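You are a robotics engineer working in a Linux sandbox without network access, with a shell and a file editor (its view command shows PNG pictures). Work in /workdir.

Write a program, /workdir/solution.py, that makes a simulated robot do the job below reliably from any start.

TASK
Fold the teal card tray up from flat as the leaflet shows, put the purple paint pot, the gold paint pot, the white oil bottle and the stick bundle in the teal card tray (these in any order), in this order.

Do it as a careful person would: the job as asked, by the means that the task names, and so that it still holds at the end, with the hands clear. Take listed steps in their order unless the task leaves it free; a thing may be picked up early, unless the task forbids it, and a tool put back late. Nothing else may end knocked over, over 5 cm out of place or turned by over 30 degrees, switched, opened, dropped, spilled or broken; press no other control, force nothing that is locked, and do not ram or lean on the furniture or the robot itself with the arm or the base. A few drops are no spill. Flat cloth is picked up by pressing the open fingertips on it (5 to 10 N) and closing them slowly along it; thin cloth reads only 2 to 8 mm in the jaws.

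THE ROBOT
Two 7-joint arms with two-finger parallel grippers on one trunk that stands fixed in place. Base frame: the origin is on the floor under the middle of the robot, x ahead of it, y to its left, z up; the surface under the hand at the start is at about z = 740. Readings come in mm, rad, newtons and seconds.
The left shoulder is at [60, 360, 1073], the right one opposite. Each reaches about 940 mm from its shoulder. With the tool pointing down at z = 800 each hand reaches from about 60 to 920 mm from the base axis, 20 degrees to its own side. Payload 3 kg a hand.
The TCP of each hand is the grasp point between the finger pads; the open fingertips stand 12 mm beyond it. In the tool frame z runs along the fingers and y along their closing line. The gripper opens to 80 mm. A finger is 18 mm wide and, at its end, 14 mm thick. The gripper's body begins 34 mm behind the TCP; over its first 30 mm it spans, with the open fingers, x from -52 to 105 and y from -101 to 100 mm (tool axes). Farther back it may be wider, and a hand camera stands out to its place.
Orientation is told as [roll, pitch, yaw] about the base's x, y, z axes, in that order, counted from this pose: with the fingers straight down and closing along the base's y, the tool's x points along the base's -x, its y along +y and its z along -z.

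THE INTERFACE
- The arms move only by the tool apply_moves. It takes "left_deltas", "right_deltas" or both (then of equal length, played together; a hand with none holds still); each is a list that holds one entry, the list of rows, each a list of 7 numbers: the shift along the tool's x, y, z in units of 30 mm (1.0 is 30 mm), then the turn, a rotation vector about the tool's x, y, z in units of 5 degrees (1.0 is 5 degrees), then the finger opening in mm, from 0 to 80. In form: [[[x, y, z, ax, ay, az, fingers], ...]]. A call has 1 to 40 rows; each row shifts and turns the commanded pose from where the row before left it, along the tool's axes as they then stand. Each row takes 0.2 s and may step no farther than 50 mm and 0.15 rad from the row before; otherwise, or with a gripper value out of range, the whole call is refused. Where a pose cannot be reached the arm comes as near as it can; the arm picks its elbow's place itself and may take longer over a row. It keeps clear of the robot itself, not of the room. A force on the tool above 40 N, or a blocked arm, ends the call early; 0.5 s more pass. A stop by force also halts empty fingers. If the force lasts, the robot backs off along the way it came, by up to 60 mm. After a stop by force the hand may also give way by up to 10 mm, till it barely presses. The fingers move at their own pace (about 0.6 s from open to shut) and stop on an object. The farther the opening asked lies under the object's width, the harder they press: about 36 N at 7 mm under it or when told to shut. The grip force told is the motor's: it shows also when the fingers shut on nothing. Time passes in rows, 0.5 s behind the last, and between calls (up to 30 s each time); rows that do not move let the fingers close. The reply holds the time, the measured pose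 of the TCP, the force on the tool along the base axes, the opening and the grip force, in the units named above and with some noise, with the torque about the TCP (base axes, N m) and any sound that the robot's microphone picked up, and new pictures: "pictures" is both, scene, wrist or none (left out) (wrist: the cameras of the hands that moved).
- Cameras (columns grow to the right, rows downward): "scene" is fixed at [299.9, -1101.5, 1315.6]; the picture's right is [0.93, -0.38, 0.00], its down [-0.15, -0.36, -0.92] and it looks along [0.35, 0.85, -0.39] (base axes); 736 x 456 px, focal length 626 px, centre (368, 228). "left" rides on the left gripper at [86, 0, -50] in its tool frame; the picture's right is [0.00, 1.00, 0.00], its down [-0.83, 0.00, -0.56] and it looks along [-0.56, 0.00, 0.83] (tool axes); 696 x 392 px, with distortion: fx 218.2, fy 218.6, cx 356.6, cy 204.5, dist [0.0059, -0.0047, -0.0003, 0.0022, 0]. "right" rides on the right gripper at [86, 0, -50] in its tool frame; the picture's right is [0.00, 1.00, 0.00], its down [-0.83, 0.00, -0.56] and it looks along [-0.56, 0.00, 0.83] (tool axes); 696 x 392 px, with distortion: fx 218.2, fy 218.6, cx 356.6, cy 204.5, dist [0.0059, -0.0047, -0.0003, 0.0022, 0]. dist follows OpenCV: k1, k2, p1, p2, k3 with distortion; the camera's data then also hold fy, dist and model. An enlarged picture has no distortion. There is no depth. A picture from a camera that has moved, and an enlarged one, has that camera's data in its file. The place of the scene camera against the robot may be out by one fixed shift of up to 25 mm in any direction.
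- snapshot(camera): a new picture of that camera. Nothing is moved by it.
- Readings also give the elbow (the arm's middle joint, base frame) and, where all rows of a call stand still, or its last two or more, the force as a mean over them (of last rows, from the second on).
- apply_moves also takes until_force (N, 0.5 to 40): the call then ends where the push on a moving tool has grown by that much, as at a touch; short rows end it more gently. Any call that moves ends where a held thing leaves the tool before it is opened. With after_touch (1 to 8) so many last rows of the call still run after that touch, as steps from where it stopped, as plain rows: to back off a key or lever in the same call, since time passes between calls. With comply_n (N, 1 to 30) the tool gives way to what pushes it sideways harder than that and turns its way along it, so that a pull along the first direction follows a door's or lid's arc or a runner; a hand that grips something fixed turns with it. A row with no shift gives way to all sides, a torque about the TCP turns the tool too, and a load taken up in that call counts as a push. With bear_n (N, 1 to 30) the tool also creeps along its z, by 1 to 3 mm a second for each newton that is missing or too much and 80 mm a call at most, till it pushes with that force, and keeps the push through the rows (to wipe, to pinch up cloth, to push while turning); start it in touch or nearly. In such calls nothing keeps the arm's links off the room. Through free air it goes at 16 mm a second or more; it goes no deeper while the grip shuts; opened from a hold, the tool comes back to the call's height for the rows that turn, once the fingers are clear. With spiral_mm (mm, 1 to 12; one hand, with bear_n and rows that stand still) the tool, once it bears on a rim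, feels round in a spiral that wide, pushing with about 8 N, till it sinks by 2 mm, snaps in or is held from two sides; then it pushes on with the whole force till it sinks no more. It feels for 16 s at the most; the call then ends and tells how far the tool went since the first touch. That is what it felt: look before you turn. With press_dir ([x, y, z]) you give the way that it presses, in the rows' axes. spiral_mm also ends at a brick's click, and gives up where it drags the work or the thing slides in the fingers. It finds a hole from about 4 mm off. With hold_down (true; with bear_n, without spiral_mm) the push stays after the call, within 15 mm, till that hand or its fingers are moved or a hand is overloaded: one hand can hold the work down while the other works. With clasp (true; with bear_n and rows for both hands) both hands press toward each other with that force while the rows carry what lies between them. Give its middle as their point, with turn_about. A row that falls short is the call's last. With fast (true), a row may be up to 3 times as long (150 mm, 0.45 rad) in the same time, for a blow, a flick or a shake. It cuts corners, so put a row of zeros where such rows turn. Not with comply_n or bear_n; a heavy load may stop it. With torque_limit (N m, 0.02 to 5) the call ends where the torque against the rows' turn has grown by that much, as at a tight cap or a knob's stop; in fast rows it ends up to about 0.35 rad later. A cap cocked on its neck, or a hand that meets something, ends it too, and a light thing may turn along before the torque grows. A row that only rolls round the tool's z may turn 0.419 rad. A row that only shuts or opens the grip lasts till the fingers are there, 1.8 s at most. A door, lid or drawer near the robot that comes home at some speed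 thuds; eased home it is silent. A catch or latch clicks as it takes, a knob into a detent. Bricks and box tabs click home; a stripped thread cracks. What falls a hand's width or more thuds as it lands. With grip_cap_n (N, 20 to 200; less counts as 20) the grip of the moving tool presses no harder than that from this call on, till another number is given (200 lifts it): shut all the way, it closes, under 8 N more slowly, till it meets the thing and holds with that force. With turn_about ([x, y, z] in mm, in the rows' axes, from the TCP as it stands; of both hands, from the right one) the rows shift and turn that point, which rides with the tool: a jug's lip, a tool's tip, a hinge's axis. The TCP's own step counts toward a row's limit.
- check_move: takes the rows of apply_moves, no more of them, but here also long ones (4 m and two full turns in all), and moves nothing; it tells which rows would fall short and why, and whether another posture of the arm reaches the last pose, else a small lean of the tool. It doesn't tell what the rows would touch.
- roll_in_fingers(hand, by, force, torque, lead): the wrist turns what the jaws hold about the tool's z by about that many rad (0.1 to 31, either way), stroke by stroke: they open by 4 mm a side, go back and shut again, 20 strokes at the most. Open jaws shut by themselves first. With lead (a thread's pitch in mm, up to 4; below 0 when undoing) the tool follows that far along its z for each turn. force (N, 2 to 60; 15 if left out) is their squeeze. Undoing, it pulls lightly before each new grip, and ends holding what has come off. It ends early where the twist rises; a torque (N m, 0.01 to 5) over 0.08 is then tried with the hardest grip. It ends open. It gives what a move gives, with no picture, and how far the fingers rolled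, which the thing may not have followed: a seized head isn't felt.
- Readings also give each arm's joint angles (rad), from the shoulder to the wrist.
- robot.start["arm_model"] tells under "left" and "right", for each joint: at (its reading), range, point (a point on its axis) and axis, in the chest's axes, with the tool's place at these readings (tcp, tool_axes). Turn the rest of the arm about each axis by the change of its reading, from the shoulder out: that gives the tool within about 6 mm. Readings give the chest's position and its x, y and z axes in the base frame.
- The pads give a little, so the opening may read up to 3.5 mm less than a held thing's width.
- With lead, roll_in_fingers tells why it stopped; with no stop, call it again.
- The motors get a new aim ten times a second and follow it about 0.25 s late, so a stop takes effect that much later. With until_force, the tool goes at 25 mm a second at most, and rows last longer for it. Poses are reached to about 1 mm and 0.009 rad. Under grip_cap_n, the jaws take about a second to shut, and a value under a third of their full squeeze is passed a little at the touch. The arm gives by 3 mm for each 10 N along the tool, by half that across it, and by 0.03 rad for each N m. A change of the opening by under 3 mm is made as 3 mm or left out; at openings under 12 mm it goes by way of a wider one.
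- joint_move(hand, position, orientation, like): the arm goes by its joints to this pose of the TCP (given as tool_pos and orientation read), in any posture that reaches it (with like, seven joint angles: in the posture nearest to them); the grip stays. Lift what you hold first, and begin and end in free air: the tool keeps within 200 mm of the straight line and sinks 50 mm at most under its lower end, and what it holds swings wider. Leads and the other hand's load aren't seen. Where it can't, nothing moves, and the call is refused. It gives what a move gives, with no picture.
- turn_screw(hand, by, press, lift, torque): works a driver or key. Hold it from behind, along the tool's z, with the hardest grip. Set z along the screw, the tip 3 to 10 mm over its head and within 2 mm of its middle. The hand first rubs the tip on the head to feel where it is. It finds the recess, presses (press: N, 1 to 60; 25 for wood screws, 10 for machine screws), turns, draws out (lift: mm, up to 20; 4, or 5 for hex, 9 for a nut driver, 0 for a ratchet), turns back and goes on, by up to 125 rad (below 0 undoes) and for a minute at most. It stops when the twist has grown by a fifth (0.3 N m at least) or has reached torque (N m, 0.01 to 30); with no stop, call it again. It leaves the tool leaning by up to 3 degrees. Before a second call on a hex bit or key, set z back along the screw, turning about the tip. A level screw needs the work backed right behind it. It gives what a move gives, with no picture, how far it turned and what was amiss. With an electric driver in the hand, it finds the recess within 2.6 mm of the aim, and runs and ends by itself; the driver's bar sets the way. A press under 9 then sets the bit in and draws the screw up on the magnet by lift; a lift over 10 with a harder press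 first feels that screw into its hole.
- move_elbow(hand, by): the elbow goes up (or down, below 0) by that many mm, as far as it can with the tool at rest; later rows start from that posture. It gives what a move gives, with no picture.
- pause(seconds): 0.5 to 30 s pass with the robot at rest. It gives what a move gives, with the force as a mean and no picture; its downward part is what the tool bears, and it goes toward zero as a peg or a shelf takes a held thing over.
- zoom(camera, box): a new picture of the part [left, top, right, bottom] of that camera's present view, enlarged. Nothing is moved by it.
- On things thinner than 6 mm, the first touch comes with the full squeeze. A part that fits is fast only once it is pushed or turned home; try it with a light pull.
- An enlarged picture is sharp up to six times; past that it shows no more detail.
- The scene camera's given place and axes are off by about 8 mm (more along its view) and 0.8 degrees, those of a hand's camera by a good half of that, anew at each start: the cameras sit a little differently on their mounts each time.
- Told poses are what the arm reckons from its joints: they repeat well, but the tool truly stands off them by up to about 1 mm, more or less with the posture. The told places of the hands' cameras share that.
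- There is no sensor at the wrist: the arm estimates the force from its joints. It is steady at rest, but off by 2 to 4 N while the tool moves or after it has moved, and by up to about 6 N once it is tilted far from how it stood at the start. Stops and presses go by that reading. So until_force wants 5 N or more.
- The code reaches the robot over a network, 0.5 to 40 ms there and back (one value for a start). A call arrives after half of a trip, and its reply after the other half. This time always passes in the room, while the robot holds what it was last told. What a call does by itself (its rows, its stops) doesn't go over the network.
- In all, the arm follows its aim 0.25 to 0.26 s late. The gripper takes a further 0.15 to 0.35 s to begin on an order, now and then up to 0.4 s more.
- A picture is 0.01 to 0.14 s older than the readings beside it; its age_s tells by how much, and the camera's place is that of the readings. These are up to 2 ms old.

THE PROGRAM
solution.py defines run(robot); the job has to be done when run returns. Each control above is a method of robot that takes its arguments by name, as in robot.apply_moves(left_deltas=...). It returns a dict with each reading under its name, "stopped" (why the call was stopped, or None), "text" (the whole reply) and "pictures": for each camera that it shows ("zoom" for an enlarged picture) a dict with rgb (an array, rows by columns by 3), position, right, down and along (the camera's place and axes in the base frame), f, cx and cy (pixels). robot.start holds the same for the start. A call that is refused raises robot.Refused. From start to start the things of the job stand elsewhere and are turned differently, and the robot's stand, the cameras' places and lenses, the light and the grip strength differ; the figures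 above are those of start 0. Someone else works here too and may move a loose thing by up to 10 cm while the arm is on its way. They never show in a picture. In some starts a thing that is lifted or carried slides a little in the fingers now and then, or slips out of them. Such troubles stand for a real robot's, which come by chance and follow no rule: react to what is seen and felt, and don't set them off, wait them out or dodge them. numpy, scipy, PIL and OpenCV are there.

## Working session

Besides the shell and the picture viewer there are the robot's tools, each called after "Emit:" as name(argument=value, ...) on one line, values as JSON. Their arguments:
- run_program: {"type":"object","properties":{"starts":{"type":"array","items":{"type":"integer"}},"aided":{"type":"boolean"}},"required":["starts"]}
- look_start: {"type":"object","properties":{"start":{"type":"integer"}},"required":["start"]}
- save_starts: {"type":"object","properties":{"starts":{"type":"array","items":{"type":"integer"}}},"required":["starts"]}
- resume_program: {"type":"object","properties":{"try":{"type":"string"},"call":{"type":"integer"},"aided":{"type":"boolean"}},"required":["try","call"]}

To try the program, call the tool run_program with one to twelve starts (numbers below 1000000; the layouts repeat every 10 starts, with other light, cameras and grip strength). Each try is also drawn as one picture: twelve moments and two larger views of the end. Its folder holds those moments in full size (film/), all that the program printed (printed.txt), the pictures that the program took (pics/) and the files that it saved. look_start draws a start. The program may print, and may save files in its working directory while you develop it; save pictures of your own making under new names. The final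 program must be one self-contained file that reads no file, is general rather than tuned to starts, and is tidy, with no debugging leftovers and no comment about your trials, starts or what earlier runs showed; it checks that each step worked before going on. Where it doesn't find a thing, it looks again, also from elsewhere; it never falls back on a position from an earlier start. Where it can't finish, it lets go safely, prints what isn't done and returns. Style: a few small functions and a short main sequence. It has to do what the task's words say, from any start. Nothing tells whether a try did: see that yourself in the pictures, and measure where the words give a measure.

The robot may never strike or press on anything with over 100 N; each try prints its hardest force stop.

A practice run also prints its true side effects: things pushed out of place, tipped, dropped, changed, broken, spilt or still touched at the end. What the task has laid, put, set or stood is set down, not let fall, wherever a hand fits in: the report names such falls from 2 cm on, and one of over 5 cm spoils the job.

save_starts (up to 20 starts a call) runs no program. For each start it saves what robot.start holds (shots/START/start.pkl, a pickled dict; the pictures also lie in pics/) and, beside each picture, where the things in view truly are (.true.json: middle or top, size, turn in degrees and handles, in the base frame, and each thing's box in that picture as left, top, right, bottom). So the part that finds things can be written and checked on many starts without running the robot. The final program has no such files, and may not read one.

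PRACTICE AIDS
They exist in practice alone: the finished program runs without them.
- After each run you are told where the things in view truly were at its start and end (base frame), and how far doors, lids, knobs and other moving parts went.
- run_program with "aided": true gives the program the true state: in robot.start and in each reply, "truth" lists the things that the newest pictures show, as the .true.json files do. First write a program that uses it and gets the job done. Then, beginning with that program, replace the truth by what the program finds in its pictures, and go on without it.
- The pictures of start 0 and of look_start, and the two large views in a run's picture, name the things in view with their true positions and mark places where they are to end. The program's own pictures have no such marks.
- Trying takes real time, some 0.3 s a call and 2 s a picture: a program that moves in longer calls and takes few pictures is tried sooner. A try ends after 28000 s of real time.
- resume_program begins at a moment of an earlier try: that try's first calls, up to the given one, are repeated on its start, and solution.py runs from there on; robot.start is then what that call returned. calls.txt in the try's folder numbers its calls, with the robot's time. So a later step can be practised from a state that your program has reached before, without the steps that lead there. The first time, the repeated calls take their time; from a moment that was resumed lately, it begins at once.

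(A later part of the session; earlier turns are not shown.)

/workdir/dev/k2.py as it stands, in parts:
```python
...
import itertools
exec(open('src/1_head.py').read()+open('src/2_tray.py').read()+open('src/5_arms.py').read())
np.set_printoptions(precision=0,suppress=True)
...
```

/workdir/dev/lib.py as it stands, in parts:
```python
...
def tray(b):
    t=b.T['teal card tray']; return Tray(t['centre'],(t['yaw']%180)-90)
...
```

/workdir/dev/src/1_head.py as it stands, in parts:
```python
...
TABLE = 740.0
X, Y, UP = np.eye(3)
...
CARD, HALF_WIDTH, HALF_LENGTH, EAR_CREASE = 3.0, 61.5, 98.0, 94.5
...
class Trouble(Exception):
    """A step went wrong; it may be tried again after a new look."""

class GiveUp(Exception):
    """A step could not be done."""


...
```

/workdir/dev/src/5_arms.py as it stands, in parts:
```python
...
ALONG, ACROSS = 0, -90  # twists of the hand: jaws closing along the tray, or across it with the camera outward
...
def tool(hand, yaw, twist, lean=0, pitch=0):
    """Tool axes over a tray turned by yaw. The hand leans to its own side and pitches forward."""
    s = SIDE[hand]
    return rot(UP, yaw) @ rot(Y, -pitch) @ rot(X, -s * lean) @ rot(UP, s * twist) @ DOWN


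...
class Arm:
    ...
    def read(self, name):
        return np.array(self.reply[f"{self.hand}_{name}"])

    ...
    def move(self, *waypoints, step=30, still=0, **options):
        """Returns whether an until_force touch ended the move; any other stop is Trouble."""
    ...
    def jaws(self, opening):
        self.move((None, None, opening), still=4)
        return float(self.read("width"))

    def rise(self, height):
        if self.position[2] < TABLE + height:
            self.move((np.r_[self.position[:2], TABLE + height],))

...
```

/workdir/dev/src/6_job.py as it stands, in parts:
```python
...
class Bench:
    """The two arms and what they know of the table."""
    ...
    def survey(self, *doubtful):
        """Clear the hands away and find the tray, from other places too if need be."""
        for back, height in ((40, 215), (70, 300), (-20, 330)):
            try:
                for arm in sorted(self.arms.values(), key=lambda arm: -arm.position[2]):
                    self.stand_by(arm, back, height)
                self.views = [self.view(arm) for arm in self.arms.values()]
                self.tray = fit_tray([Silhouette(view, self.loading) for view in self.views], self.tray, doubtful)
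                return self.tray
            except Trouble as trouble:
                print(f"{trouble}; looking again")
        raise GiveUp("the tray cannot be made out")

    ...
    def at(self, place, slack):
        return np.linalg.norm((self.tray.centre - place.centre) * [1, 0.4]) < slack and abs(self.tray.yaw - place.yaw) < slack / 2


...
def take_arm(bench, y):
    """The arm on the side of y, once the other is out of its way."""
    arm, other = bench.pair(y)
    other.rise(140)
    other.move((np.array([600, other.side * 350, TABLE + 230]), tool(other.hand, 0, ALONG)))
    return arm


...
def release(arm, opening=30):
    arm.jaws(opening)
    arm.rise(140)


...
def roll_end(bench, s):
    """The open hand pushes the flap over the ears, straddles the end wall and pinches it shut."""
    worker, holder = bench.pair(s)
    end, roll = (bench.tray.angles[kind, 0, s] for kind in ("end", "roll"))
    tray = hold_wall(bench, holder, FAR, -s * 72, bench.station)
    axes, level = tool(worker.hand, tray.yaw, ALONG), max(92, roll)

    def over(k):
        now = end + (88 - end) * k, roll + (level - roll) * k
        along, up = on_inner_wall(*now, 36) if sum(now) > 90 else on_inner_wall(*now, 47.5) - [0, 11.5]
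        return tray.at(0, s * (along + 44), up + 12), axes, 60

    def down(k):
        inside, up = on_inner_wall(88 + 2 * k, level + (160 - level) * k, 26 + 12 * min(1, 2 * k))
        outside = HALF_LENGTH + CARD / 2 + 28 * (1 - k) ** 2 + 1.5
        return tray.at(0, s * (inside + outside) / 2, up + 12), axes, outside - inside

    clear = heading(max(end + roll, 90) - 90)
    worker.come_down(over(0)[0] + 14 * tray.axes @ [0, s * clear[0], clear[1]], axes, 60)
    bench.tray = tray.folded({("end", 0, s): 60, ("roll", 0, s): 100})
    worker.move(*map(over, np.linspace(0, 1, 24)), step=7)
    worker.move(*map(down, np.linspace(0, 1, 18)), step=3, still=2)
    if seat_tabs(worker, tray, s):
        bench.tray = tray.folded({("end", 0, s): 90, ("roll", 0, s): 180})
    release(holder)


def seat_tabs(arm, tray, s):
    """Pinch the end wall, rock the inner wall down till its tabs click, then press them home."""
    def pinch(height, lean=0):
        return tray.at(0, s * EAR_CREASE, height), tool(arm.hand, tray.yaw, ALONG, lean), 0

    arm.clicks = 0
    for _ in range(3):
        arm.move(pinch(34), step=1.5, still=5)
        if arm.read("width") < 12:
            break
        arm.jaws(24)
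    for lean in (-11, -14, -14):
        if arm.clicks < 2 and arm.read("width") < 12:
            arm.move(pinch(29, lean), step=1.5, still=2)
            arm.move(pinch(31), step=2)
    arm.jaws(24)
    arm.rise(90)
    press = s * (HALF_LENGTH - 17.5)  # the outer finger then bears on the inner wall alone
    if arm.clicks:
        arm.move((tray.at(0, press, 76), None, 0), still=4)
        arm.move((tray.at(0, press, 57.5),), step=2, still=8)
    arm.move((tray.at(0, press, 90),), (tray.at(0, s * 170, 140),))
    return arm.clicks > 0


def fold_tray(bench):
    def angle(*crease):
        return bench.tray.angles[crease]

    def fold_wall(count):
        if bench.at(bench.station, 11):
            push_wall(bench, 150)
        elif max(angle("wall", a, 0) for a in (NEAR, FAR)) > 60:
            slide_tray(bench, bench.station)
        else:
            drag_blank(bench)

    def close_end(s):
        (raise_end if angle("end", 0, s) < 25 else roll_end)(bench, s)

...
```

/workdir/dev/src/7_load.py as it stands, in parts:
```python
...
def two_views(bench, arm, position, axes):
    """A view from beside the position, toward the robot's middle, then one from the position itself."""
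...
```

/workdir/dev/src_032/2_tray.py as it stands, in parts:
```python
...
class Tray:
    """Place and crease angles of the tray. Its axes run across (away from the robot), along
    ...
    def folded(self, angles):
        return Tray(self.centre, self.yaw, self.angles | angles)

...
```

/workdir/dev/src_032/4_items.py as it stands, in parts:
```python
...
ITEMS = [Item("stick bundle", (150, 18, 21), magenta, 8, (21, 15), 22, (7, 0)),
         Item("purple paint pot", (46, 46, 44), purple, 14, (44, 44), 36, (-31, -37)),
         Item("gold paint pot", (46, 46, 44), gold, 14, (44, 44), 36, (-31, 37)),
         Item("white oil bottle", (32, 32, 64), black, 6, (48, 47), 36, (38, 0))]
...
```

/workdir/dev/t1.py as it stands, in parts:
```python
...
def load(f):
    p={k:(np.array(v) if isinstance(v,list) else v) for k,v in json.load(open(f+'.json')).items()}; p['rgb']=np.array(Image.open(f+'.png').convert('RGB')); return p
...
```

```bash
cd /workdir; for r in 038 039 040 041 042; do echo == $r; dev/pr $r | head -12 | cut -c1-120; done; dev/pr 042 | tail -4; ls runs | tail -4
```

```text
== 038
Traceback (most recent call last):
  File "solution.py", line 1023, in run
    p=np.([666,-372,749.+GRIP]); arm.move((p,),step=5,still=1,until_force=10); arm.jaws(0); show('grip')
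                                                                                                 ~~~~^^^^^^^^
  File "solution.py", line 1021, in show
    t=[(t['centre'],t['tilt']) for t in r['truth']+r2['truth'] if 'bottle' in t['name']]
                    ~^^^^^^^^
KeyError: 'tilt'
== 039
Traceback (most recent call last):
  File "solution.py", line 1023, in run
    p=np.([666,-372,749.+GRIP]); arm.move((p,),step=5,still=1,until_force=10); arm.jaws(0); show('grip')
                                                                                                 ~~~~^^^^^^^^
  File "solution.py", line 1022, in show
    print(tag,'%.1f'%r['t'],arm.read('tool_pos'),arm.read('width'),arm.read('gripper_force'),t[:1])
                     ~^^^^^
KeyError: 't'
== 040
Traceback (most recent call last):
  File "solution.py", line 1023, in run
    p=np.([666,-372,749.+GRIP]); arm.move((p,),step=5,still=1,until_force=10); arm.jaws(0); show('grip')
                                                                                                 ~~~~^^^^^^^^
  File "solution.py", line 1022, in show
    print(tag,'%.1f'%r['t'],arm.read('tool_pos'),arm.read('width'),arm.read('gripper_force'),t[:1])
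                     ~^^^^^
KeyError: 't'
== 041
grip [ 665.4 -371.9  786. ] 29.1 34.4 [([666.0, -372.0, 781.0], 0, [32.0, 32.0, 64.0])]
up [ 665.6 -372.2  857.6] 29.1 34.0 [([666.0, -372.0, 853.0], 0, [32.0, 32.0, 64.0])]
over [680.6 -34.4 858.5] 29.1 34.4 [([682.0, -34.0, 854.0], 0, [32.0, 32.0, 64.0])]
after [680.6 -34.4 858.5] 29.1 34.4 [([682.0, -34.0, 853.0], 0, [32.0, 32.0, 64.0])]
after [680.6 -34.4 858.5] 29.1 34.4 [([682.0, -34.0, 853.0], 0, [32.0, 32.0, 64.0])]
after [680.6 -34.4 858.5] 29.1 34.4 [([682.0, -34.0, 853.0], 0, [32.0, 32.0, 64.0])]
after [680.6 -34.4 858.5] 29.1 34.4 [([682.0, -34.0, 853.0], 0, [32.0, 32.0, 64.0])]
after [680.6 -34.4 858.5] 29.1 34.4 [([682.0, -34.0, 853.0], 0, [32.0, 32.0, 64.0])]
== 042
0 36 29.1 29.1 [0.3 0.  0. ] 0 
1 32 29.4 29.4 [ 0.5  0.4 -0.4] 0 
2 48 17.0 17.0 [-0.4 -0.1 -3.1] 0 SLIDE
3 36 29.1 28.8 [ 0.6 -0.2 -5.4] 0 SLIDE
4 32 29.4 29.4 [ 0.3  0.1 -0.3] 0 
5 48 17.0 17.0 [ 0.  -0.5 -3.5] 0 SLIDE
6 36 29.1 29.1 [ 0.4  0.5 -0.7] 0 
7 32 29.4 29.4 [-0.8  0.2 -0.6] 0 
8 48 17.0 17.0 [-1.1 -0.4 -3.2] 0 SLIDE
9 36 29.1 29.1 [ 0.3 -0.2 -0.6] 0 
10 32 29.4 29.4 [ 0.3 -0.1  0.2] 0 
11 48 17.0 17.0 [-1.1  0.5 -3.4] 0 SLIDE
    ~~~~~~~~~^^^^^^^^^^^^^^^^^^^^^^^^^^^^^^^^
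  File "solution.py", line 491, in move
    raise Trouble(f"the {self.hand} hand stopped: {stopped or 'out of reach'}")
<run_path>.Trouble: the right hand stopped: stopped in row 1 (right hand): the force on the tool passed its limit at 40 N (the readings are from after the stop); the commanded pose is now the measured one
041_start223
042_start223
043_start2054
044_start2054
```

```bash
cd /workdir; sed -n 462,475p runs/037_start223/calls.txt; grep -n "80[5-9]\.\|81[0-2]\." runs/037_start2087/calls.txt; cd dev; cat > p4.py <<'EOF'
def run(robot):
    from PIL import Image
    np.set_printoptions(precision=1,suppress=True,linewidth=200)
    print(robot.start['text'][:600])
    for i in range(8):
        r=robot.snapshot(camera='scene'); r2=robot.snapshot(camera='right')
        print(i,[(t['centre'],t.get('tilt'),t.get('yaw')) for t in r['truth']+r2['truth'] if 'bottle' in t['name']])
        robot.pause(seconds=0.5)
    print("\n"*2500)
EOF
./mk2 p4.py
```

```text
462 809.3 s apply_moves
463 809.4 s snapshot
464 810.6 s apply_moves
465 814.9 s apply_moves
466 816.8 s apply_moves
467 818.8 s apply_moves
468 820.4 s apply_moves
469 822.3 s apply_moves
470 823.8 s apply_moves
471 825.7 s joint_move
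472 827.4 s apply_moves
473 829.4 s joint_move
474 831.6 s apply_moves
475 831.7 s snapshot
397:397 806.1 s apply_moves
398:398 807.9 s apply_moves
399:399 809.4 s apply_moves
400:400 811.3 s apply_moves
401:401 812.9 s apply_moves
```

Emit:
resume_program(try="037_start223", call=467, aided=true)

```text
start 223: the program ran to its end; ended at 829 s after 24 calls; force stops 0; side effects: sk oil is still touched; picture: runs/045_start223/film.png
truly, at the start (base frame, mm): teal card tray middle [766.0, 4.0, 741.0], turned -89.0 degrees; purple paint pot middle [684.0, 316.0, 771.0], turned -106.0 degrees; teal card tray inside top [770.0, 4.0, 743.0], turned -89.0 degrees; gold paint pot middle [790.0, 285.0, 771.0], turned -106.0 degrees; white oil bottle middle [666.0, -372.0, 781.0], turned -82.0 degrees; stick bundle middle [800.0, -353.0, 759.0], turned 8.0 degrees; pot board middle [732.0, 302.0, 744.0], turned -106.0 degrees; teal card tray left front ear middle [676.0, 124.0, 741.0], turned to 0.0 degrees (shut 90.0, open 0.0); teal card tray left inner wall middle [762.0, 188.0, 741.0], turned to 0.0 degrees (shut 90.0, open 0.0); teal card tray left wall top middle [762.0, 159.0, 741.0], turned to 0.0 degrees (shut 90.0, open 0.0); teal card tray left outer wall middle [763.0, 129.0, 741.0], turned to 0.0 degrees (shut 90.0, open 0.0); teal card tray right front ear middle [682.0, -120.0, 741.0], turned to 0.0 degrees (shut 90.0, open 0.0); teal card tray left back ear middle [850.0, 128.0, 741.0], turned to 0.0 degrees (shut 90.0, open 0.0); teal card tray front wall middle [678.0, 2.0, 741.0], turned to 0.0 degrees (shut 90.0, open 0.0); sundries board middle [750.0, -360.0, 744.0], turned -82.0 degrees
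truly, at the end (base frame, mm): teal card tray middle [643.0, -33.0, 741.0], turned 90.0 degrees; purple paint pot middle [613.0, -71.0, 765.0], turned -106.0 degrees; teal card tray inside top [639.0, -33.0, 743.0], turned 90.0 degrees; gold paint pot middle [612.0, 3.0, 765.0], turned -106.0 degrees; white oil bottle middle [666.0, -372.0, 854.0], turned -82.0 degrees; stick bundle middle [650.0, -33.0, 753.0], turned 90.0 degrees; sundries board middle [750.0, -360.0, 744.0], turned -82.0 degrees; teal card tray left wall top middle [643.0, -128.0, 794.0], turned to 93.5 degrees (shut 90.0, open 0.0); teal card tray left outer wall middle [643.0, -131.0, 768.0], turned to 89.5 degrees (shut 90.0, open 0.0); teal card tray left front ear middle [678.0, -128.0, 767.0], turned to 89.5 degrees (shut 90.0, open 0.0); teal card tray left inner wall middle [643.0, -124.0, 768.0], turned to 85.7 degrees (shut 90.0, open 0.0); pot board middle [732.0, 302.0, 744.0], turned -106.0 degrees; teal card tray right wall top middle [643.0, 62.0, 794.0], turned to 93.2 degrees (shut 90.0, open 0.0); teal card tray right outer wall middle [643.0, 66.0, 768.0], turned to 89.5 degrees (shut 90.0, open 0.0); teal card tray front wall middle [704.0, -33.0, 768.0], turned to 90.1 degrees (shut 90.0, open 0.0); teal card tray back wall middle [582.0, -33.0, 768.0], turned to 90.5 degrees (shut 90.0, open 0.0)
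truly, parts that move: teal card tray left front ear turns from 90 (shut) to 0 (open) degrees: 0 at the start, 0 to 89.5 on the way, 89.5 at the end; teal card tray left inner wall turns from 90 (shut) to 0 (open) degrees: 0 at the start, 0 to 85.7 on the way, 85.7 at the end; teal card tray left wall top turns from 90 (shut) to 0 (open) degrees: 0 at the start, 0 to 93.5 on the way, 93.5 at the end; teal card tray left outer wall turns from 90 (shut) to 0 (open) degrees: 0 at the start, 0 to 89.5 on the way, 89.5 at the end; teal card tray right front ear turns from 90 (shut) to 0 (open) degrees: 0 at the start, 0 to 0 on the way, 0 at the end; teal card tray left back ear turns from 90 (shut) to 0 (open) degrees: 0 at the start, 0 to 0 on the way, 0 at the end; teal card tray front wall turns from 90 (shut) to 0 (open) degrees: 0 at the start, 0 to 90.1 on the way, 90.1 at the end; teal card tray right wall top turns from 90 (shut) to 0 (open) degrees: 93.2 at the start, 93.2 to 93.2 on the way, 93.2 at the end
```

```bash
cd /workdir; dev/pr; dev/mont L 'pics/*.png' 3 0.6 0:6
```

```text
t: 820.2
left_tool_pos: [599.7, 349.4, 969.7]
left_orientation: [0.002, -0.002, 0.003]
left_ft_force: [0.7, 0.7, -0.5]
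left_moment: [-0.33, 0.03, -0.05]
left_width: 80.0
left_gripper_force: 0.1
left_joint angles: [-0.122, 0.105, 0.143, 2.22, -0.023, 0.817, 0.04]
left_elbow: [174.9, 361.9, 1378.7]
right_tool_pos: [665.8, -372.1, 858.0]
right_orientation: [0.0, -0.002, 0.002]
right_ft_force: [-1.7, -0.8, -2.4]
right_moment: [0.02, -0.19, 0.05]
right_width: 29.1
right_gripper_force: 34.0
right_joint angles: [-0.124, 0.471, 0.106, 2.011, -0.077, 0.661, 0.03]
right_elbow: [275.9, -378.0, 1317.0]
ri
0 [([666.0, -372.0, 854.0], 0, -82.0), ([693.0, -701.0, 778.0], None, None), ([666.0, -372.0, 854.0], 0, -82.0)]
1 [([666.0, -372.0, 854.0], 0, -82.0), ([666.0, -372.0, 854.0], 0, -82.0)]
2 [([666.0, -372.0, 854.0], 0, -82.0), ([666.0, -372.0, 854.0], 0, -82.0)]
3 [([666.0, -372.0, 854.0], 0, -82.0), ([666.0, -372.0, 854.0], 0, -82.0)]
4 [([666.0, -372.0, 854.0], 0, -82.0), ([666.0, -372.0, 854.0], 0, -82.0)]
5 [([666.0, -372.0, 854.0], 0, -82.0), ([666.0, -372.0, 854.0], 0, -82.0)]
6 [([666.0, -372.0, 854.0], 0, -82.0), ([666.0, -372.0, 854.0], 0, -82.0)]
7 [([666.0, -372.0, 854.0], 0, -82.0), ([666.0, -372.0, 854.0], 0, -82.0)]
/workdir/runs/045_start223 6
```

View /workdir/pics/a.png

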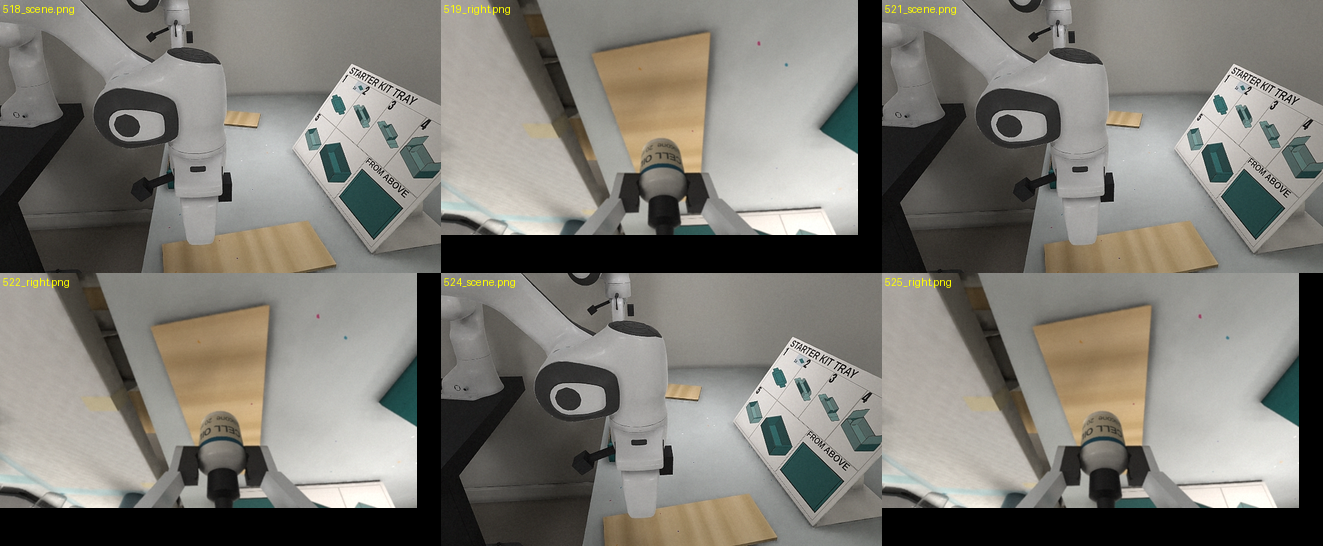

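```bash
cd /workdir/dev; cp -r src src_037; cat resume_load.py; dev=1; ./pr 037_start223 | grep -n "^cal\|^t6\|^t5" ; grep -n " 6[34][0-9]\.[0-9] s" ../runs/037_start223/calls.txt; ./pr 037_start2087 | grep "^cal\|^t6"; grep -n " 6[23][0-9]\.[0-9] s" ../runs/037_start2087/calls.txt; cat kin.py
```

```text
def get_bearings(b):
    b.mounts[:]=np.array([5.5,-3.9,7.4,0.4,0.1,-0.4,-1.7,2.,3.1,0.,-0.4,0.7]).reshape(2,6); b.station=Tray([584.4,-22.5],0)
    b.tray=Tray([646,-23],0,{c:(180 if c[0]=='roll' else 90) for c in Tray.CREASES}); b.survey()
def fold_tray(b): pass
1:t5 [761.1   5.8   1.9] 9 9 5 7 3 7 9 3 -9 7 fit 0.007 err [-4.9  1.8  0.9]  true 0 0 0 0 -99 0 0 0 0 0 el 347 -362
2:cal [ 0.  -0.4  4.3  0.2 -0.5  0.3 -6.   0.4  9.6 -0.4  0.1 -0.1] station [582.5 -33.    0.3] err [-0.   0.3  0.8]  true 0 0 0 0 -99 0 0 0 0 0
3:t62 [623.8 -29.4  -0.1] 0 -2 0 0 0 0 0 0 0 0 fit 0.002 err [ 0.8 -1.4 -0.1]  true 0 0 0 0 0 0 0 0 0 0 el 347 -363
15:t551 [583.7 -34.2   0.3] 90 91 91 90 91 92 45 89 8 180 fit 0.003 err [ 0.7 -0.2  0.3]  true 90 90 94 90 91 90 48 90 0 179 el 328 -339
17:t605 [583.8 -33.6   0.6] 89 92 91 90 91 92 88 89 180 180 fit 0.002 err [0.8 0.4 0.6]  true 90 90 90 90 90 90 90 90 179 179 el 328 -339
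18:t632 [643.4 -32.6   0.5] 90 91 91 90 91 92 88 89 180 180 fit 0.003 err [0.4 0.4 0.5]  true 90 90 90 90 90 90 90 90 179 179 el 359 -346
25:t685 [643.2 -32.6   0.5] 90 91 91 90 91 92 88 89 180 180 fit 0.001 err [0.2 0.4 0.5]  true 90 90 90 90 90 90 90 90 179 179 el 362 -374
298:298 631.5 s apply_moves
299:299 631.5 s snapshot
300:300 631.6 s snapshot
301:301 631.6 s snapshot
302:302 631.7 s snapshot
303:303 633.9 s apply_moves
304:304 636.4 s apply_moves
305:305 636.4 s snapshot
306:306 637.9 s apply_moves
307:307 638.0 s snapshot
308:308 640.2 s apply_moves
309:309 640.2 s snapshot
310:310 641.5 s apply_moves
311:311 641.6 s snapshot
312:312 644.0 s apply_moves
313:313 644.0 s snapshot
314:314 644.1 s snapshot
315:315 644.1 s snapshot
316:316 645.5 s apply_moves
317:317 645.5 s snapshot
318:318 645.5 s snapshot
319:319 645.6 s snapshot
320:320 647.6 s apply_moves
321:321 648.9 s apply_moves
322:322 649.0 s snapshot
cal [-0.1  2.2  2.  -0.6 -0.1 -0.4  1.5  3.5 -3.9 -0.6  0.1 -0.2] station [585.4 -21.   -0.2] err [ 0.5 -0.  -0.2]  true 0 0 0 0 0 0 0 0 0 0
t621 [646.7 -20.8   0. ] 90 91 92 92 93 93 88 88 180 180 fit 0.001 err [1.7 0.2 0. ]  true 90 90 90 90 90 90 90 90 179 179 el 360 -345
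t673 [646.5 -20.8  -0.1] 89 92 92 92 93 93 88 88 180 180 fit 0.000 err [ 1.5  0.2 -0.1]  true 90 90 90 90 90 90 90 90 179 179 el 362 -364
265:265 620.6 s apply_moves
266:266 620.6 s snapshot
267:267 620.7 s snapshot
268:268 622.9 s apply_moves
269:269 625.4 s apply_moves
270:270 625.5 s snapshot
271:271 626.8 s apply_moves
272:272 626.8 s snapshot
273:273 629.1 s apply_moves
274:274 629.2 s snapshot
275:275 630.5 s apply_moves
276:276 630.6 s snapshot
277:277 633.2 s apply_moves
278:278 633.2 s snapshot
279:279 634.6 s apply_moves
280:280 634.6 s snapshot
281:281 636.6 s apply_moves
282:282 638.2 s apply_moves
283:283 638.2 s snapshot
284:284 639.7 s apply_moves
285:285 639.8 s snapshot
import pickle,numpy as np
from scipy.spatial.transform import Rotation as Rot
from scipy.optimize import least_squares
S=pickle.load(open('/workdir/shots/0/start.pkl','rb')); M=S['arm_model']
def fk(h,q,pts=False):
    m=M[h]; R=np.eye(3); t=np.zeros(3); P=[]
    for i in range(7):
        P.append(R@m['point'][i]+t+[0,0,1073])
        Ri=Rot.from_rotvec(np.array(m['axis'][i])*(q[i]-m['at'][i])).as_matrix(); p=np.array(m['point'][i])
        t=t+R@(p-Ri@p); R=R@Ri
    out=(R@m['tcp']+t+[0,0,1073],R@np.array(m['tool_axes']).T)
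    return out+(np.array(P),) if pts else out
def ik(h,p,R,q0=None):
    m=M[h]; lo,hi=np.array(m['range']).T; q0=np.array(m['at'] if q0 is None else q0)
    def f(q):
        a,B=fk(h,q); return np.r_[a-p,300*Rot.from_matrix(B@R.T).as_rotvec(),0.5*(q-q0)]
    r=least_squares(f,np.clip(q0,lo+.03,hi-.03),bounds=(lo+.02,hi-.02),max_nfev=60)
    return r.x,np.linalg.norm(r.fun[:6])
```

```bash
cd /workdir; ls runs/037_start223/pics | tail -62 | tr '\n' ' '; dev/mont 037_start223 'pics/*.png' 3 0.66 -44:-35
```

```text
528_right.json 528_right.png 531_right.json 531_right.png 533_right.json 533_right.png 535_right.json 535_right.png 537_right.json 537_right.png 539_left.json 539_left.png 540_left.json 540_left.png 541_left.json 541_left.png 543_left.json 543_left.png 544_left.json 544_left.png 545_left.json 545_left.png 548_right.json 548_right.png 550_right.json 550_right.png 552_right.json 552_right.png 554_right.json 554_right.png 557_left.json 557_left.png 558_left.json 558_left.png 559_left.json 559_left.png 561_left.json 561_left.png 562_left.json 562_left.png 563_left.json 563_left.png 566_right.json 566_right.png 568_right.json 568_right.png 570_right.json 570_right.png 572_right.json 572_right.png 574_left.json 574_left.png 575_left.json 575_left.png 576_left.json 576_left.png 578_left.json 578_left.png 579_left.json 579_left.png 580_left.json 580_left.png /workdir/runs/037_start223 9
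```

View /workdir/pics/a.png

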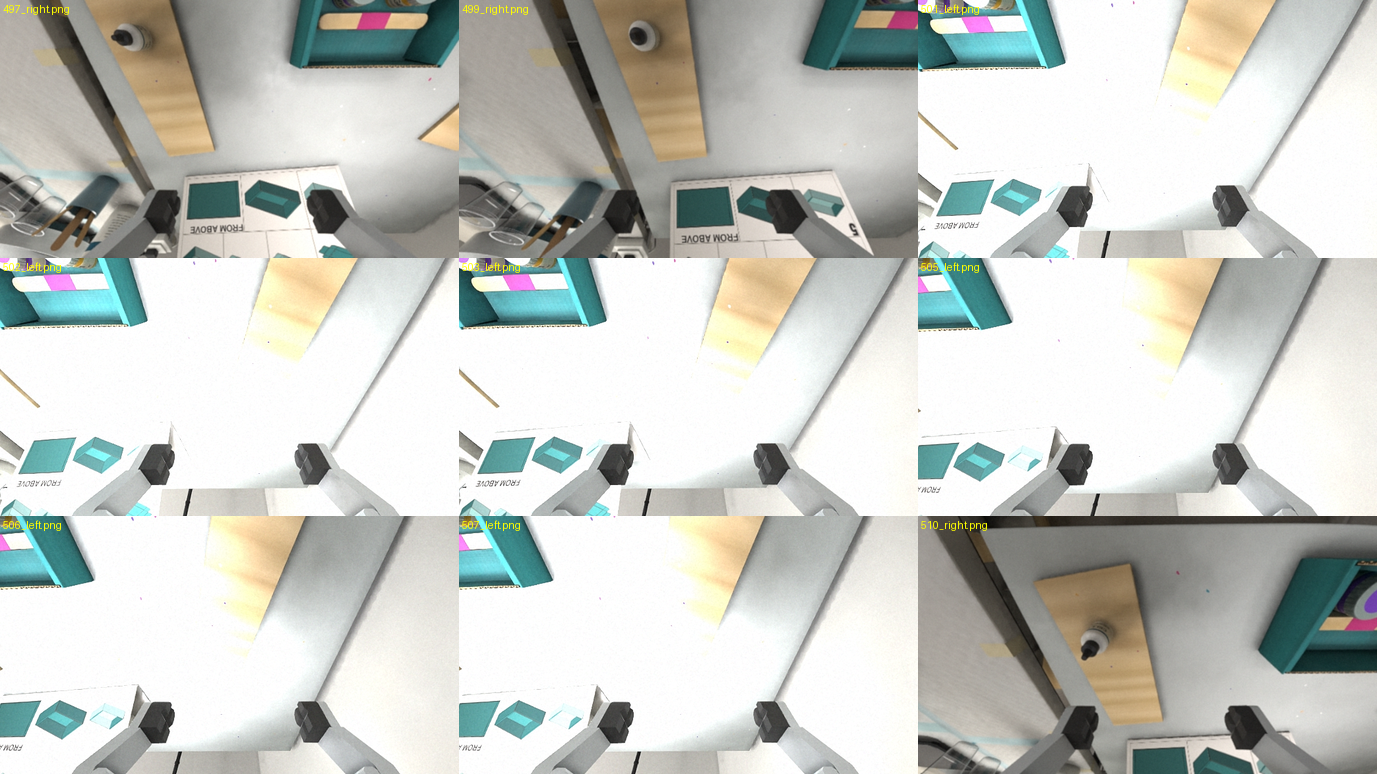

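```bash
cd /workdir/dev; python3 - <<'EOF'
import re
def sub(f,a,b):
    s=open('src/'+f).read(); assert s.count(a)==1,(f,a,s.count(a)); open('src/'+f,'w').write(s.replace(a,b))
sub('1_head.py','''class GiveUp(Exception):''','''class Slipped(Trouble):
    """What was between the fingers has left them."""


class GiveUp(Exception):''')
sub('5_arms.py','''                raise Trouble(f"the {self.hand} hand stopped: {stopped or 'out of reach'}")
''','''                why = stopped or "out of reach"
                raise (Slipped if "left the tool" in why else Trouble)(f"the {self.hand} hand stopped: {why}")
''')
sub('6_job.py','''sorted(self.arms.values(), key=lambda arm: -arm.position[2])''','''sorted(self.arms.values(), key=lambda arm: arm.side * arm.position[1])''')
sub('6_job.py','''    worker.move(*map(down, np.linspace(0, 1, 18)), step=3, still=2)
    if seat_tabs(worker, tray, s):
        bench.tray = tray.folded({("end", 0, s): 90, ("roll", 0, s): 180})
    release(holder)
''','''    path = [down(k) for k in np.linspace(0, 1, 18)]
    while path:
        try:
            worker.move(*path, step=3, still=2)
            break
        except Slipped:  # the card is meant to slide through the fingers here
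            path = [waypoint for waypoint in path[1:] if waypoint[0][2] < worker.position[2]]
    if seat_tabs(worker, tray, s):
        press_home(worker, tray, s)
        bench.tray = tray.folded({("end", 0, s): 90, ("roll", 0, s): 180})
    worker.move((tray.at(0, s * 170, 140),))
    release(holder)
''')
sub('6_job.py','''    """Pinch the end wall, rock the inner wall down till its tabs click, then press them home."""''','''    """Pinch the end wall and rock the inner wall down; tell whether its tabs clicked."""''')
s=open('src/6_job.py').read()
a=s.index('    press = s * (HALF_LENGTH - 17.5)'); b=s.index('def fold_tray')
s=s[:a]+'''    return arm.clicks > 0


def press_home(arm, tray, s):
    """Bear on the inner wall alone with the outer of the shut fingers; farther out if it slides off."""
    for inset in (16.5, 14.5, 12.5):
        along = s * (HALF_LENGTH - inset)
        arm.move((tray.at(0, along, 76), None, 0), still=4)
        arm.move((tray.at(0, along, 57.5),), step=1.5, still=5)
        slid_off = arm.read("tool_pos")[2] < TABLE + 61.5
        along -= s * 7 * slid_off
        arm.move((tray.at(0, along, 58),), (tray.at(0, along, 82),), step=4, still=1)
        if not slid_off:
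            break


'''+s[b:]
open('src/6_job.py','w').write(s)
EOF
cat > h1.py <<'EOF'
# harness: lay items on their sides and record views
def setup(b,mounts,station,tray):
    b.mounts[:]=np.array(mounts).reshape(2,6); b.station=Tray(station[:2],station[2]); b.loading=True
    b.tray=Tray(tray[:2],tray[2],{c:(180 if c[0]=='roll' else 90) for c in Tray.CREASES}); b.survey()
def truth(b,arm,name):
    t=[t for c in (arm.hand,'scene') for t in b.robot.snapshot(camera=c)['truth'] if t['name']==name]
    return t[0] if t else None
def topple(b,arm,item,foot,to,psi):
    """lay it at `to` with its head toward psi"""
    g=item.size[2]-14; yaw=-arm.side*90
    A=tool(arm.hand,yaw,ALONG,0,-40); p=foot+g*UP
    arm.rise(140); arm.move((p+120*UP,A,70),(p-40*A[:,2],)); arm.move((p,),step=6,still=1); w=arm.jaws(item.size[1]-8)
    print('grip',w,arm.read('gripper_force'))
    arm.move((p+90*UP,),step=15); B=tool(arm.hand,psi+180,ALONG,0,25)
    z=g*np.cos(np.radians(65))+item.size[1]/2*np.sin(np.radians(65))+2
    arm.move((np.r_[to[:2],p[2]+90],B),step=20); arm.move((np.r_[to[:2],to[2]+z],),step=6,still=1)
    arm.jaws(70); arm.rise(140); b.robot.pause(seconds=3)
def record(b,arm,item,R):
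    t=truth(b,arm,item.name); print('lies',t)
    c=np.array(t['centre'])
    for pos,yaw in ((np.array([750,arm.side*300,960.]),0),(np.r_[c[:2]-[10,0],874],0),(np.r_[c[:2]-[10,0],874],-arm.side*90),(np.r_[c[:2]-[10,0],874],-arm.side*180)):
        try: v=two_views(b,arm,pos,tool(arm.hand,yaw,ALONG))
        except Trouble as e: print(e); continue
        R.append(dict(item=item.name,pics=[u.picture for u in v],mount=v[0].mount.copy(),true=truth(b,arm,item.name)))
def run(robot):
    import pickle
    np.set_printoptions(precision=1,suppress=True,linewidth=200)
    b=Bench(robot); R=[]
    setup(b,[0,-0.4,4.3,0.2,-0.5,0.3,-6,0.4,9.6,-0.4,0.1,-0.1],[582.5,-33,0.3],[643,-33,0.5])
    try:
        arm=take_arm(b,-1); topple(b,arm,ITEMS[3],np.array([666,-372,749.]),np.array([700,-230,740.]),200); record(b,arm,ITEMS[3],R)
        arm=take_arm(b,1); topple(b,arm,ITEMS[1],np.array([684,316,749.]),np.array([640,190,740.]),120); record(b,arm,ITEMS[1],R)
        topple(b,arm,ITEMS[2],np.array([790,285,749.]),np.array([740,300,749.]),170); record(b,arm,ITEMS[2],R)
    finally:
        pickle.dump(R,open('lying.pkl','wb')); print("\n"*2500)
EOF
./mk2 h1.py
```

```text
(no output)
```

Emit:
resume_program(try="037_start223", call=298, aided=true)

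```text
start 223: the program ran to its end; ended at 774 s after 147 calls; force stops 0; side effects: none; picture: runs/046_start223/film.png
truly, at the start (base frame, mm): teal card tray middle [766.0, 4.0, 741.0], turned -89.0 degrees; purple paint pot middle [684.0, 316.0, 771.0], turned -106.0 degrees; teal card tray inside top [770.0, 4.0, 743.0], turned -89.0 degrees; gold paint pot middle [790.0, 285.0, 771.0], turned -106.0 degrees; white oil bottle middle [666.0, -372.0, 781.0], turned -82.0 degrees; stick bundle middle [800.0, -353.0, 759.0], turned 8.0 degrees; pot board middle [732.0, 302.0, 744.0], turned -106.0 degrees; teal card tray left front ear middle [676.0, 124.0, 741.0], turned to 0.0 degrees (shut 90.0, open 0.0); teal card tray left inner wall middle [762.0, 188.0, 741.0], turned to 0.0 degrees (shut 90.0, open 0.0); teal card tray left wall top middle [762.0, 159.0, 741.0], turned to 0.0 degrees (shut 90.0, open 0.0); teal card tray left outer wall middle [763.0, 129.0, 741.0], turned to 0.0 degrees (shut 90.0, open 0.0); teal card tray right front ear middle [682.0, -120.0, 741.0], turned to 0.0 degrees (shut 90.0, open 0.0); teal card tray left back ear middle [850.0, 128.0, 741.0], turned to 0.0 degrees (shut 90.0, open 0.0); teal card tray front wall middle [678.0, 2.0, 741.0], turned to 0.0 degrees (shut 90.0, open 0.0); sundries board middle [750.0, -360.0, 744.0], turned -82.0 degrees
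truly, at the end (base frame, mm): teal card tray middle [643.0, -33.0, 741.0], turned 90.0 degrees; purple paint pot middle [647.0, 197.0, 763.0], turned 10.0 degrees; teal card tray inside top [639.0, -33.0, 743.0], turned 90.0 degrees; gold paint pot middle [739.0, 309.0, 772.0], turned 61.0 degrees; white oil bottle middle [666.0, -372.0, 781.0], turned -82.0 degrees; stick bundle middle [800.0, -353.0, 759.0], turned 8.0 degrees; pot board middle [732.0, 302.0, 744.0], turned -106.0 degrees; teal card tray right wall top middle [643.0, 62.0, 794.0], turned to 93.2 degrees (shut 90.0, open 0.0); teal card tray right front ear middle [677.0, 62.0, 767.0], turned to 89.5 degrees (shut 90.0, open 0.0); sundries board middle [751.0, -360.0, 744.0], turned -82.0 degrees; teal card tray right outer wall middle [643.0, 66.0, 768.0], turned to 89.5 degrees (shut 90.0, open 0.0); teal card tray right inner wall middle [643.0, 58.0, 768.0], turned to 86.0 degrees (shut 90.0, open 0.0); teal card tray left wall top middle [643.0, -128.0, 794.0], turned to 93.6 degrees (shut 90.0, open 0.0); teal card tray left outer wall middle [643.0, -131.0, 768.0], turned to 89.5 degrees (shut 90.0, open 0.0); teal card tray left back ear middle [609.0, -128.0, 767.0], turned to 89.5 degrees (shut 90.0, open 0.0); teal card tray left inner wall middle [643.0, -124.0, 768.0], turned to 85.7 degrees (shut 90.0, open 0.0)
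truly, parts that move: teal card tray left front ear turns from 90 (shut) to 0 (open) degrees: 0 at the start, -8.6 to 154.8 on the way, 89.5 at the end; teal card tray left inner wall turns from 90 (shut) to 0 (open) degrees: 0 at the start, 0 to 109.2 on the way, 85.7 at the end; teal card tray left wall top turns from 90 (shut) to 0 (open) degrees: 0 at the start, 0 to 99 on the way, 93.6 at the end; teal card tray left outer wall turns from 90 (shut) to 0 (open) degrees: 0 at the start, 0 to 90.6 on the way, 89.5 at the end; teal card tray right front ear turns from 90 (shut) to 0 (open) degrees: 0 at the start, -8.6 to 156.7 on the way, 89.5 at the end; teal card tray left back ear turns from 90 (shut) to 0 (open) degrees: 0 at the start, -8.2 to 157.6 on the way, 89.5 at the end; teal card tray front wall turns from 90 (shut) to 0 (open) degrees: 0 at the start, 0 to 138.7 on the way, 90.1 at the end; teal card tray back wall turns from 90 (shut) to 0 (open) degrees: 0 at the start, 0 to 138.5 on the way, 90.5 at the end
```

```bash
cd /workdir; dev/pr | cut -c1-400
```

```text
grip 21.8 1.6
lies {'name': 'white oil bottle', 'centre': [666.0, -372.0, 781.0], 'size': [32.0, 32.0, 64.0], 'yaw': -82.0, 'tilt': 0, 'foot_top_z': [749.0, 813.0]}
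grip 45.8 34.2
lies {'name': 'purple paint pot', 'centre': [647.0, 197.0, 763.0], 'size': [46.0, 46.0, 44.0], 'yaw': 10.0, 'tilt': 88, 'foot_top_z': [737.0, 788.0]}
grip 45.8 33.6
lies {'name': 'gold paint pot', 'centre': [739.0, 309.0, 772.0], 'size': [46.0, 46.0, 44.0], 'yaw': 61.0, 'tilt': 88, 'foot_top_z': [746.0, 797.0]}
the left hand stopped: stopped in row 4 (left hand): the arm was blocked (forearm on something outside); the commanded pose is now the measured one
```

```bash
cd /workdir; python3 - <<'EOF'
import pickle,numpy as np
from PIL import Image
R=pickle.load(open('runs/046_start223/lying.pkl','rb'))
print([(r['item'][:4],r['true'] and r['true']['centre']) for r in R])
ims=[r['pics'][1]['rgb'] for r in R if 'pot' in r['item']][:6]
W=np.vstack([np.hstack(ims[i:i+2]) for i in (0,2,4)])
Image.fromarray(W).save('pics/a.png')
EOF
```

```text
[('whit', [666.0, -372.0, 781.0]), ('whit', [666.0, -372.0, 781.0]), ('whit', [666.0, -372.0, 781.0]), ('whit', [666.0, -372.0, 781.0]), ('purp', [647.0, 197.0, 763.0]), ('purp', [647.0, 197.0, 763.0]), ('purp', [647.0, 197.0, 763.0]), ('purp', [647.0, 197.0, 763.0]), ('gold', [739.0, 309.0, 772.0]), ('gold', [739.0, 309.0, 772.0]), ('gold', [739.0, 309.0, 772.0])]
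```

View /workdir/pics/a.png

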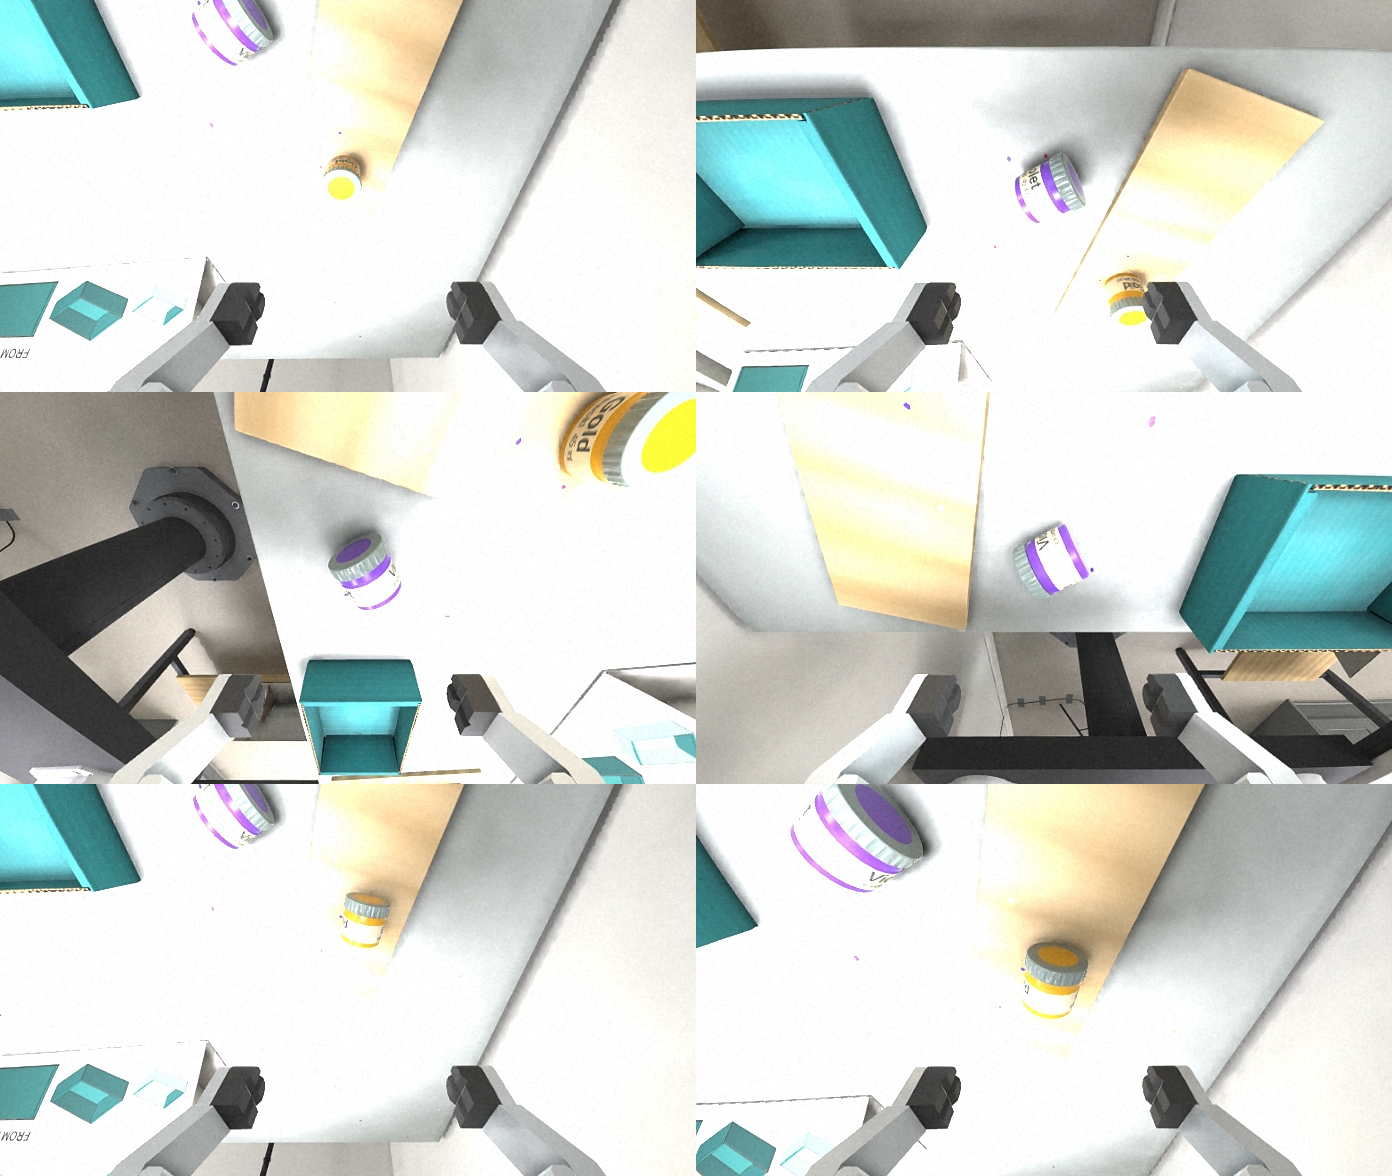

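```bash
cd /workdir/dev; sed -i 's/g=item.size\[2\]-14; yaw/g=33; yaw/' h1.py; python3 - <<'EOF'
s=open('h1.py').read()
a=s.index("    setup(b,[0,-0.4")
s=s[:a]+'''    setup(b,[-0.1,2.2,2,-0.6,-0.1,-0.4,1.5,3.5,-3.9,-0.6,0.1,-0.2],[585.4,-21,-0.2],[646,-21,0])
    try:
        arm=take_arm(b,-1); topple(b,arm,ITEMS[3],np.array([686,-358,749.]),np.array([690,-230,740.]),200); record(b,arm,ITEMS[3],R)
        arm=take_arm(b,1); topple(b,arm,ITEMS[1],np.array([702,305,749.]),np.array([640,190,740.]),150); record(b,arm,ITEMS[1],R)
        topple(b,arm,ITEMS[2],np.array([811,288,749.]),np.array([740,300,749.]),100); record(b,arm,ITEMS[2],R)
    finally:
        pickle.dump(R,open('lying.pkl','wb')); print("\\n"*2500)
'''
s=s.replace(",(np.r_[c[:2]-[10,0],874],-arm.side*180)):","):")
open('h1.py','w').write(s)
EOF
./mk2 h1.py
```

```text
(no output)
```

Emit:
resume_program(try="037_start2087", call=265, aided=true)

```text
start 2087: the program crashed; ended at 718 s after 75 calls; force stops 0; side effects: sk gold is still touched; picture: runs/047_start2087/film.png
truly, at the start (base frame, mm): teal card tray middle [718.0, -61.0, 741.0], turned -93.0 degrees; purple paint pot middle [702.0, 305.0, 771.0], turned -99.0 degrees; teal card tray inside top [722.0, -61.0, 743.0], turned -93.0 degrees; gold paint pot middle [811.0, 288.0, 771.0], turned -99.0 degrees; white oil bottle middle [686.0, -358.0, 781.0], turned -81.0 degrees; stick bundle middle [819.0, -336.0, 759.0], turned 9.0 degrees; teal card tray left front ear middle [638.0, 65.0, 741.0], turned to 0.0 degrees (shut 90.0, open 0.0); teal card tray left inner wall middle [728.0, 123.0, 741.0], turned to 0.0 degrees (shut 90.0, open 0.0); teal card tray left wall top middle [726.0, 93.0, 741.0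], turned to 0.0 degrees (shut 90.0, open 0.0); teal card tray left outer wall middle [724.0, 64.0, 741.0], turned to 0.0 degrees (shut 90.0, open 0.0); pot board middle [752.0, 297.0, 744.0], turned -99.0 degrees; teal card tray front wall middle [629.0, -56.0, 741.0], turned to 0.0 degrees (shut 90.0, open 0.0); teal card tray right front ear middle [624.0, -178.0, 741.0], turned to 0.0 degrees (shut 90.0, open 0.0); teal card tray right inner wall middle [707.0, -245.0, 741.0], turned to 0.0 degrees (shut 90.0, open 0.0); teal card tray right wall top middle [709.0, -216.0, 741.0], turned to 0.0 degrees (shut 90.0, open 0.0); teal card tray right outer wall middle [711.0, -186.0, 741.0], turned to 0.0 degrees (shut 90.0, open 0.0)
truly, at the end (base frame, mm): teal card tray middle [645.0, -21.0, 741.0], turned 90.0 degrees; purple paint pot middle [633.0, 177.0, 763.0], turned -117.0 degrees; teal card tray inside top [641.0, -21.0, 743.0], turned 90.0 degrees; gold paint pot middle [758.0, 286.0, 864.0], turned -98.0 degrees; white oil bottle middle [692.0, -228.0, 756.0], turned -67.0 degrees; stick bundle middle [819.0, -336.0, 759.0], turned 9.0 degrees; pot board middle [752.0, 297.0, 744.0], turned -99.0 degrees; teal card tray right front ear middle [679.0, 74.0, 767.0], turned to 89.5 degrees (shut 90.0, open 0.0); teal card tray right wall top middle [645.0, 74.0, 794.0], turned to 91.8 degrees (shut 90.0, open 0.0); teal card tray right outer wall middle [645.0, 78.0, 768.0], turned to 89.5 degrees (shut 90.0, open 0.0); teal card tray right inner wall middle [645.0, 71.0, 768.0], turned to 87.4 degrees (shut 90.0, open 0.0); sundries board middle [770.0, -344.0, 744.0], turned -81.0 degrees; teal card tray left wall top middle [645.0, -116.0, 794.0],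 turned to 92.6 degrees (shut 90.0, open 0.0); teal card tray left outer wall middle [645.0, -119.0, 768.0], turned to 89.5 degrees (shut 90.0, open 0.0); teal card tray left back ear middle [611.0, -116.0, 767.0], turned to 89.5 degrees (shut 90.0, open 0.0); teal card tray left inner wall middle [645.0, -112.0, 768.0], turned to 86.6 degrees (shut 90.0, open 0.0)
truly, parts that move: teal card tray left front ear turns from 90 (shut) to 0 (open) degrees: 0 at the start, -8.7 to 157 on the way, 89.5 at the end; teal card tray left inner wall turns from 90 (shut) to 0 (open) degrees: 0 at the start, 0 to 110.1 on the way, 86.6 at the end; teal card tray left wall top turns from 90 (shut) to 0 (open) degrees: 0 at the start, 0 to 98.9 on the way, 92.6 at the end; teal card tray left outer wall turns from 90 (shut) to 0 (open) degrees: 0 at the start, 0 to 90.6 on the way, 89.5 at the end; teal card tray front wall turns from 90 (shut) to 0 (open) degrees: 0 at the start, 0 to 138.8 on the way, 90.1 at the end; teal card tray right front ear turns from 90 (shut) to 0 (open) degrees: 0 at the start, -8.7 to 156.2 on the way, 89.5 at the end; teal card tray right inner wall turns from 90 (shut) to 0 (open) degrees: 0 at the start, 0 to 110.4 on the way, 87.4 at the end; teal card tray right wall top turns from 90 (shut) to 0 (open) degrees: 0 at the start, 0 to 99 on the way, 91.8 at the end


























































































































































































































































































































































































































































































































































































































































































































































































































































































































































































































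
























































































































































































































































































































































































































































































































































Traceback (most recent call last):
  File "solution.py", line 1068, in run
    topple(b,arm,ITEMS[2],np.array([811,288,749.]),np.array([740,300,749.]),100); record(b,arm,ITEMS[2],R)
    ~~~~~~^^^^^^^^^^^^^^^^^^^^^^^^^^^^^^^^^^^^^^^^^^^^^^^^^^^^^^^^^^^^^^^^^^^^^^
  File "solution.py", line 1051, in topple
    arm.move((np.r_[to[:2],p[2]+90],B),step=20); arm.move((np.r_[to[:2],to[2]+z],),step=6,still=1)
    ~~~~~~~~^^^^^^^^^^^^^^^^^^^^^^^^^^^^^^^^^^^
  File "solution.py", line 496, in move
    raise (Slipped if "left the tool" in why else Trouble)(f"the {self.hand} hand stopped: {why}")
<run_path>.Trouble: the left hand stopped: stopped in row 9 (left hand): the arm was blocked (forearm on something outside); the commanded pose is now the measured one
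```

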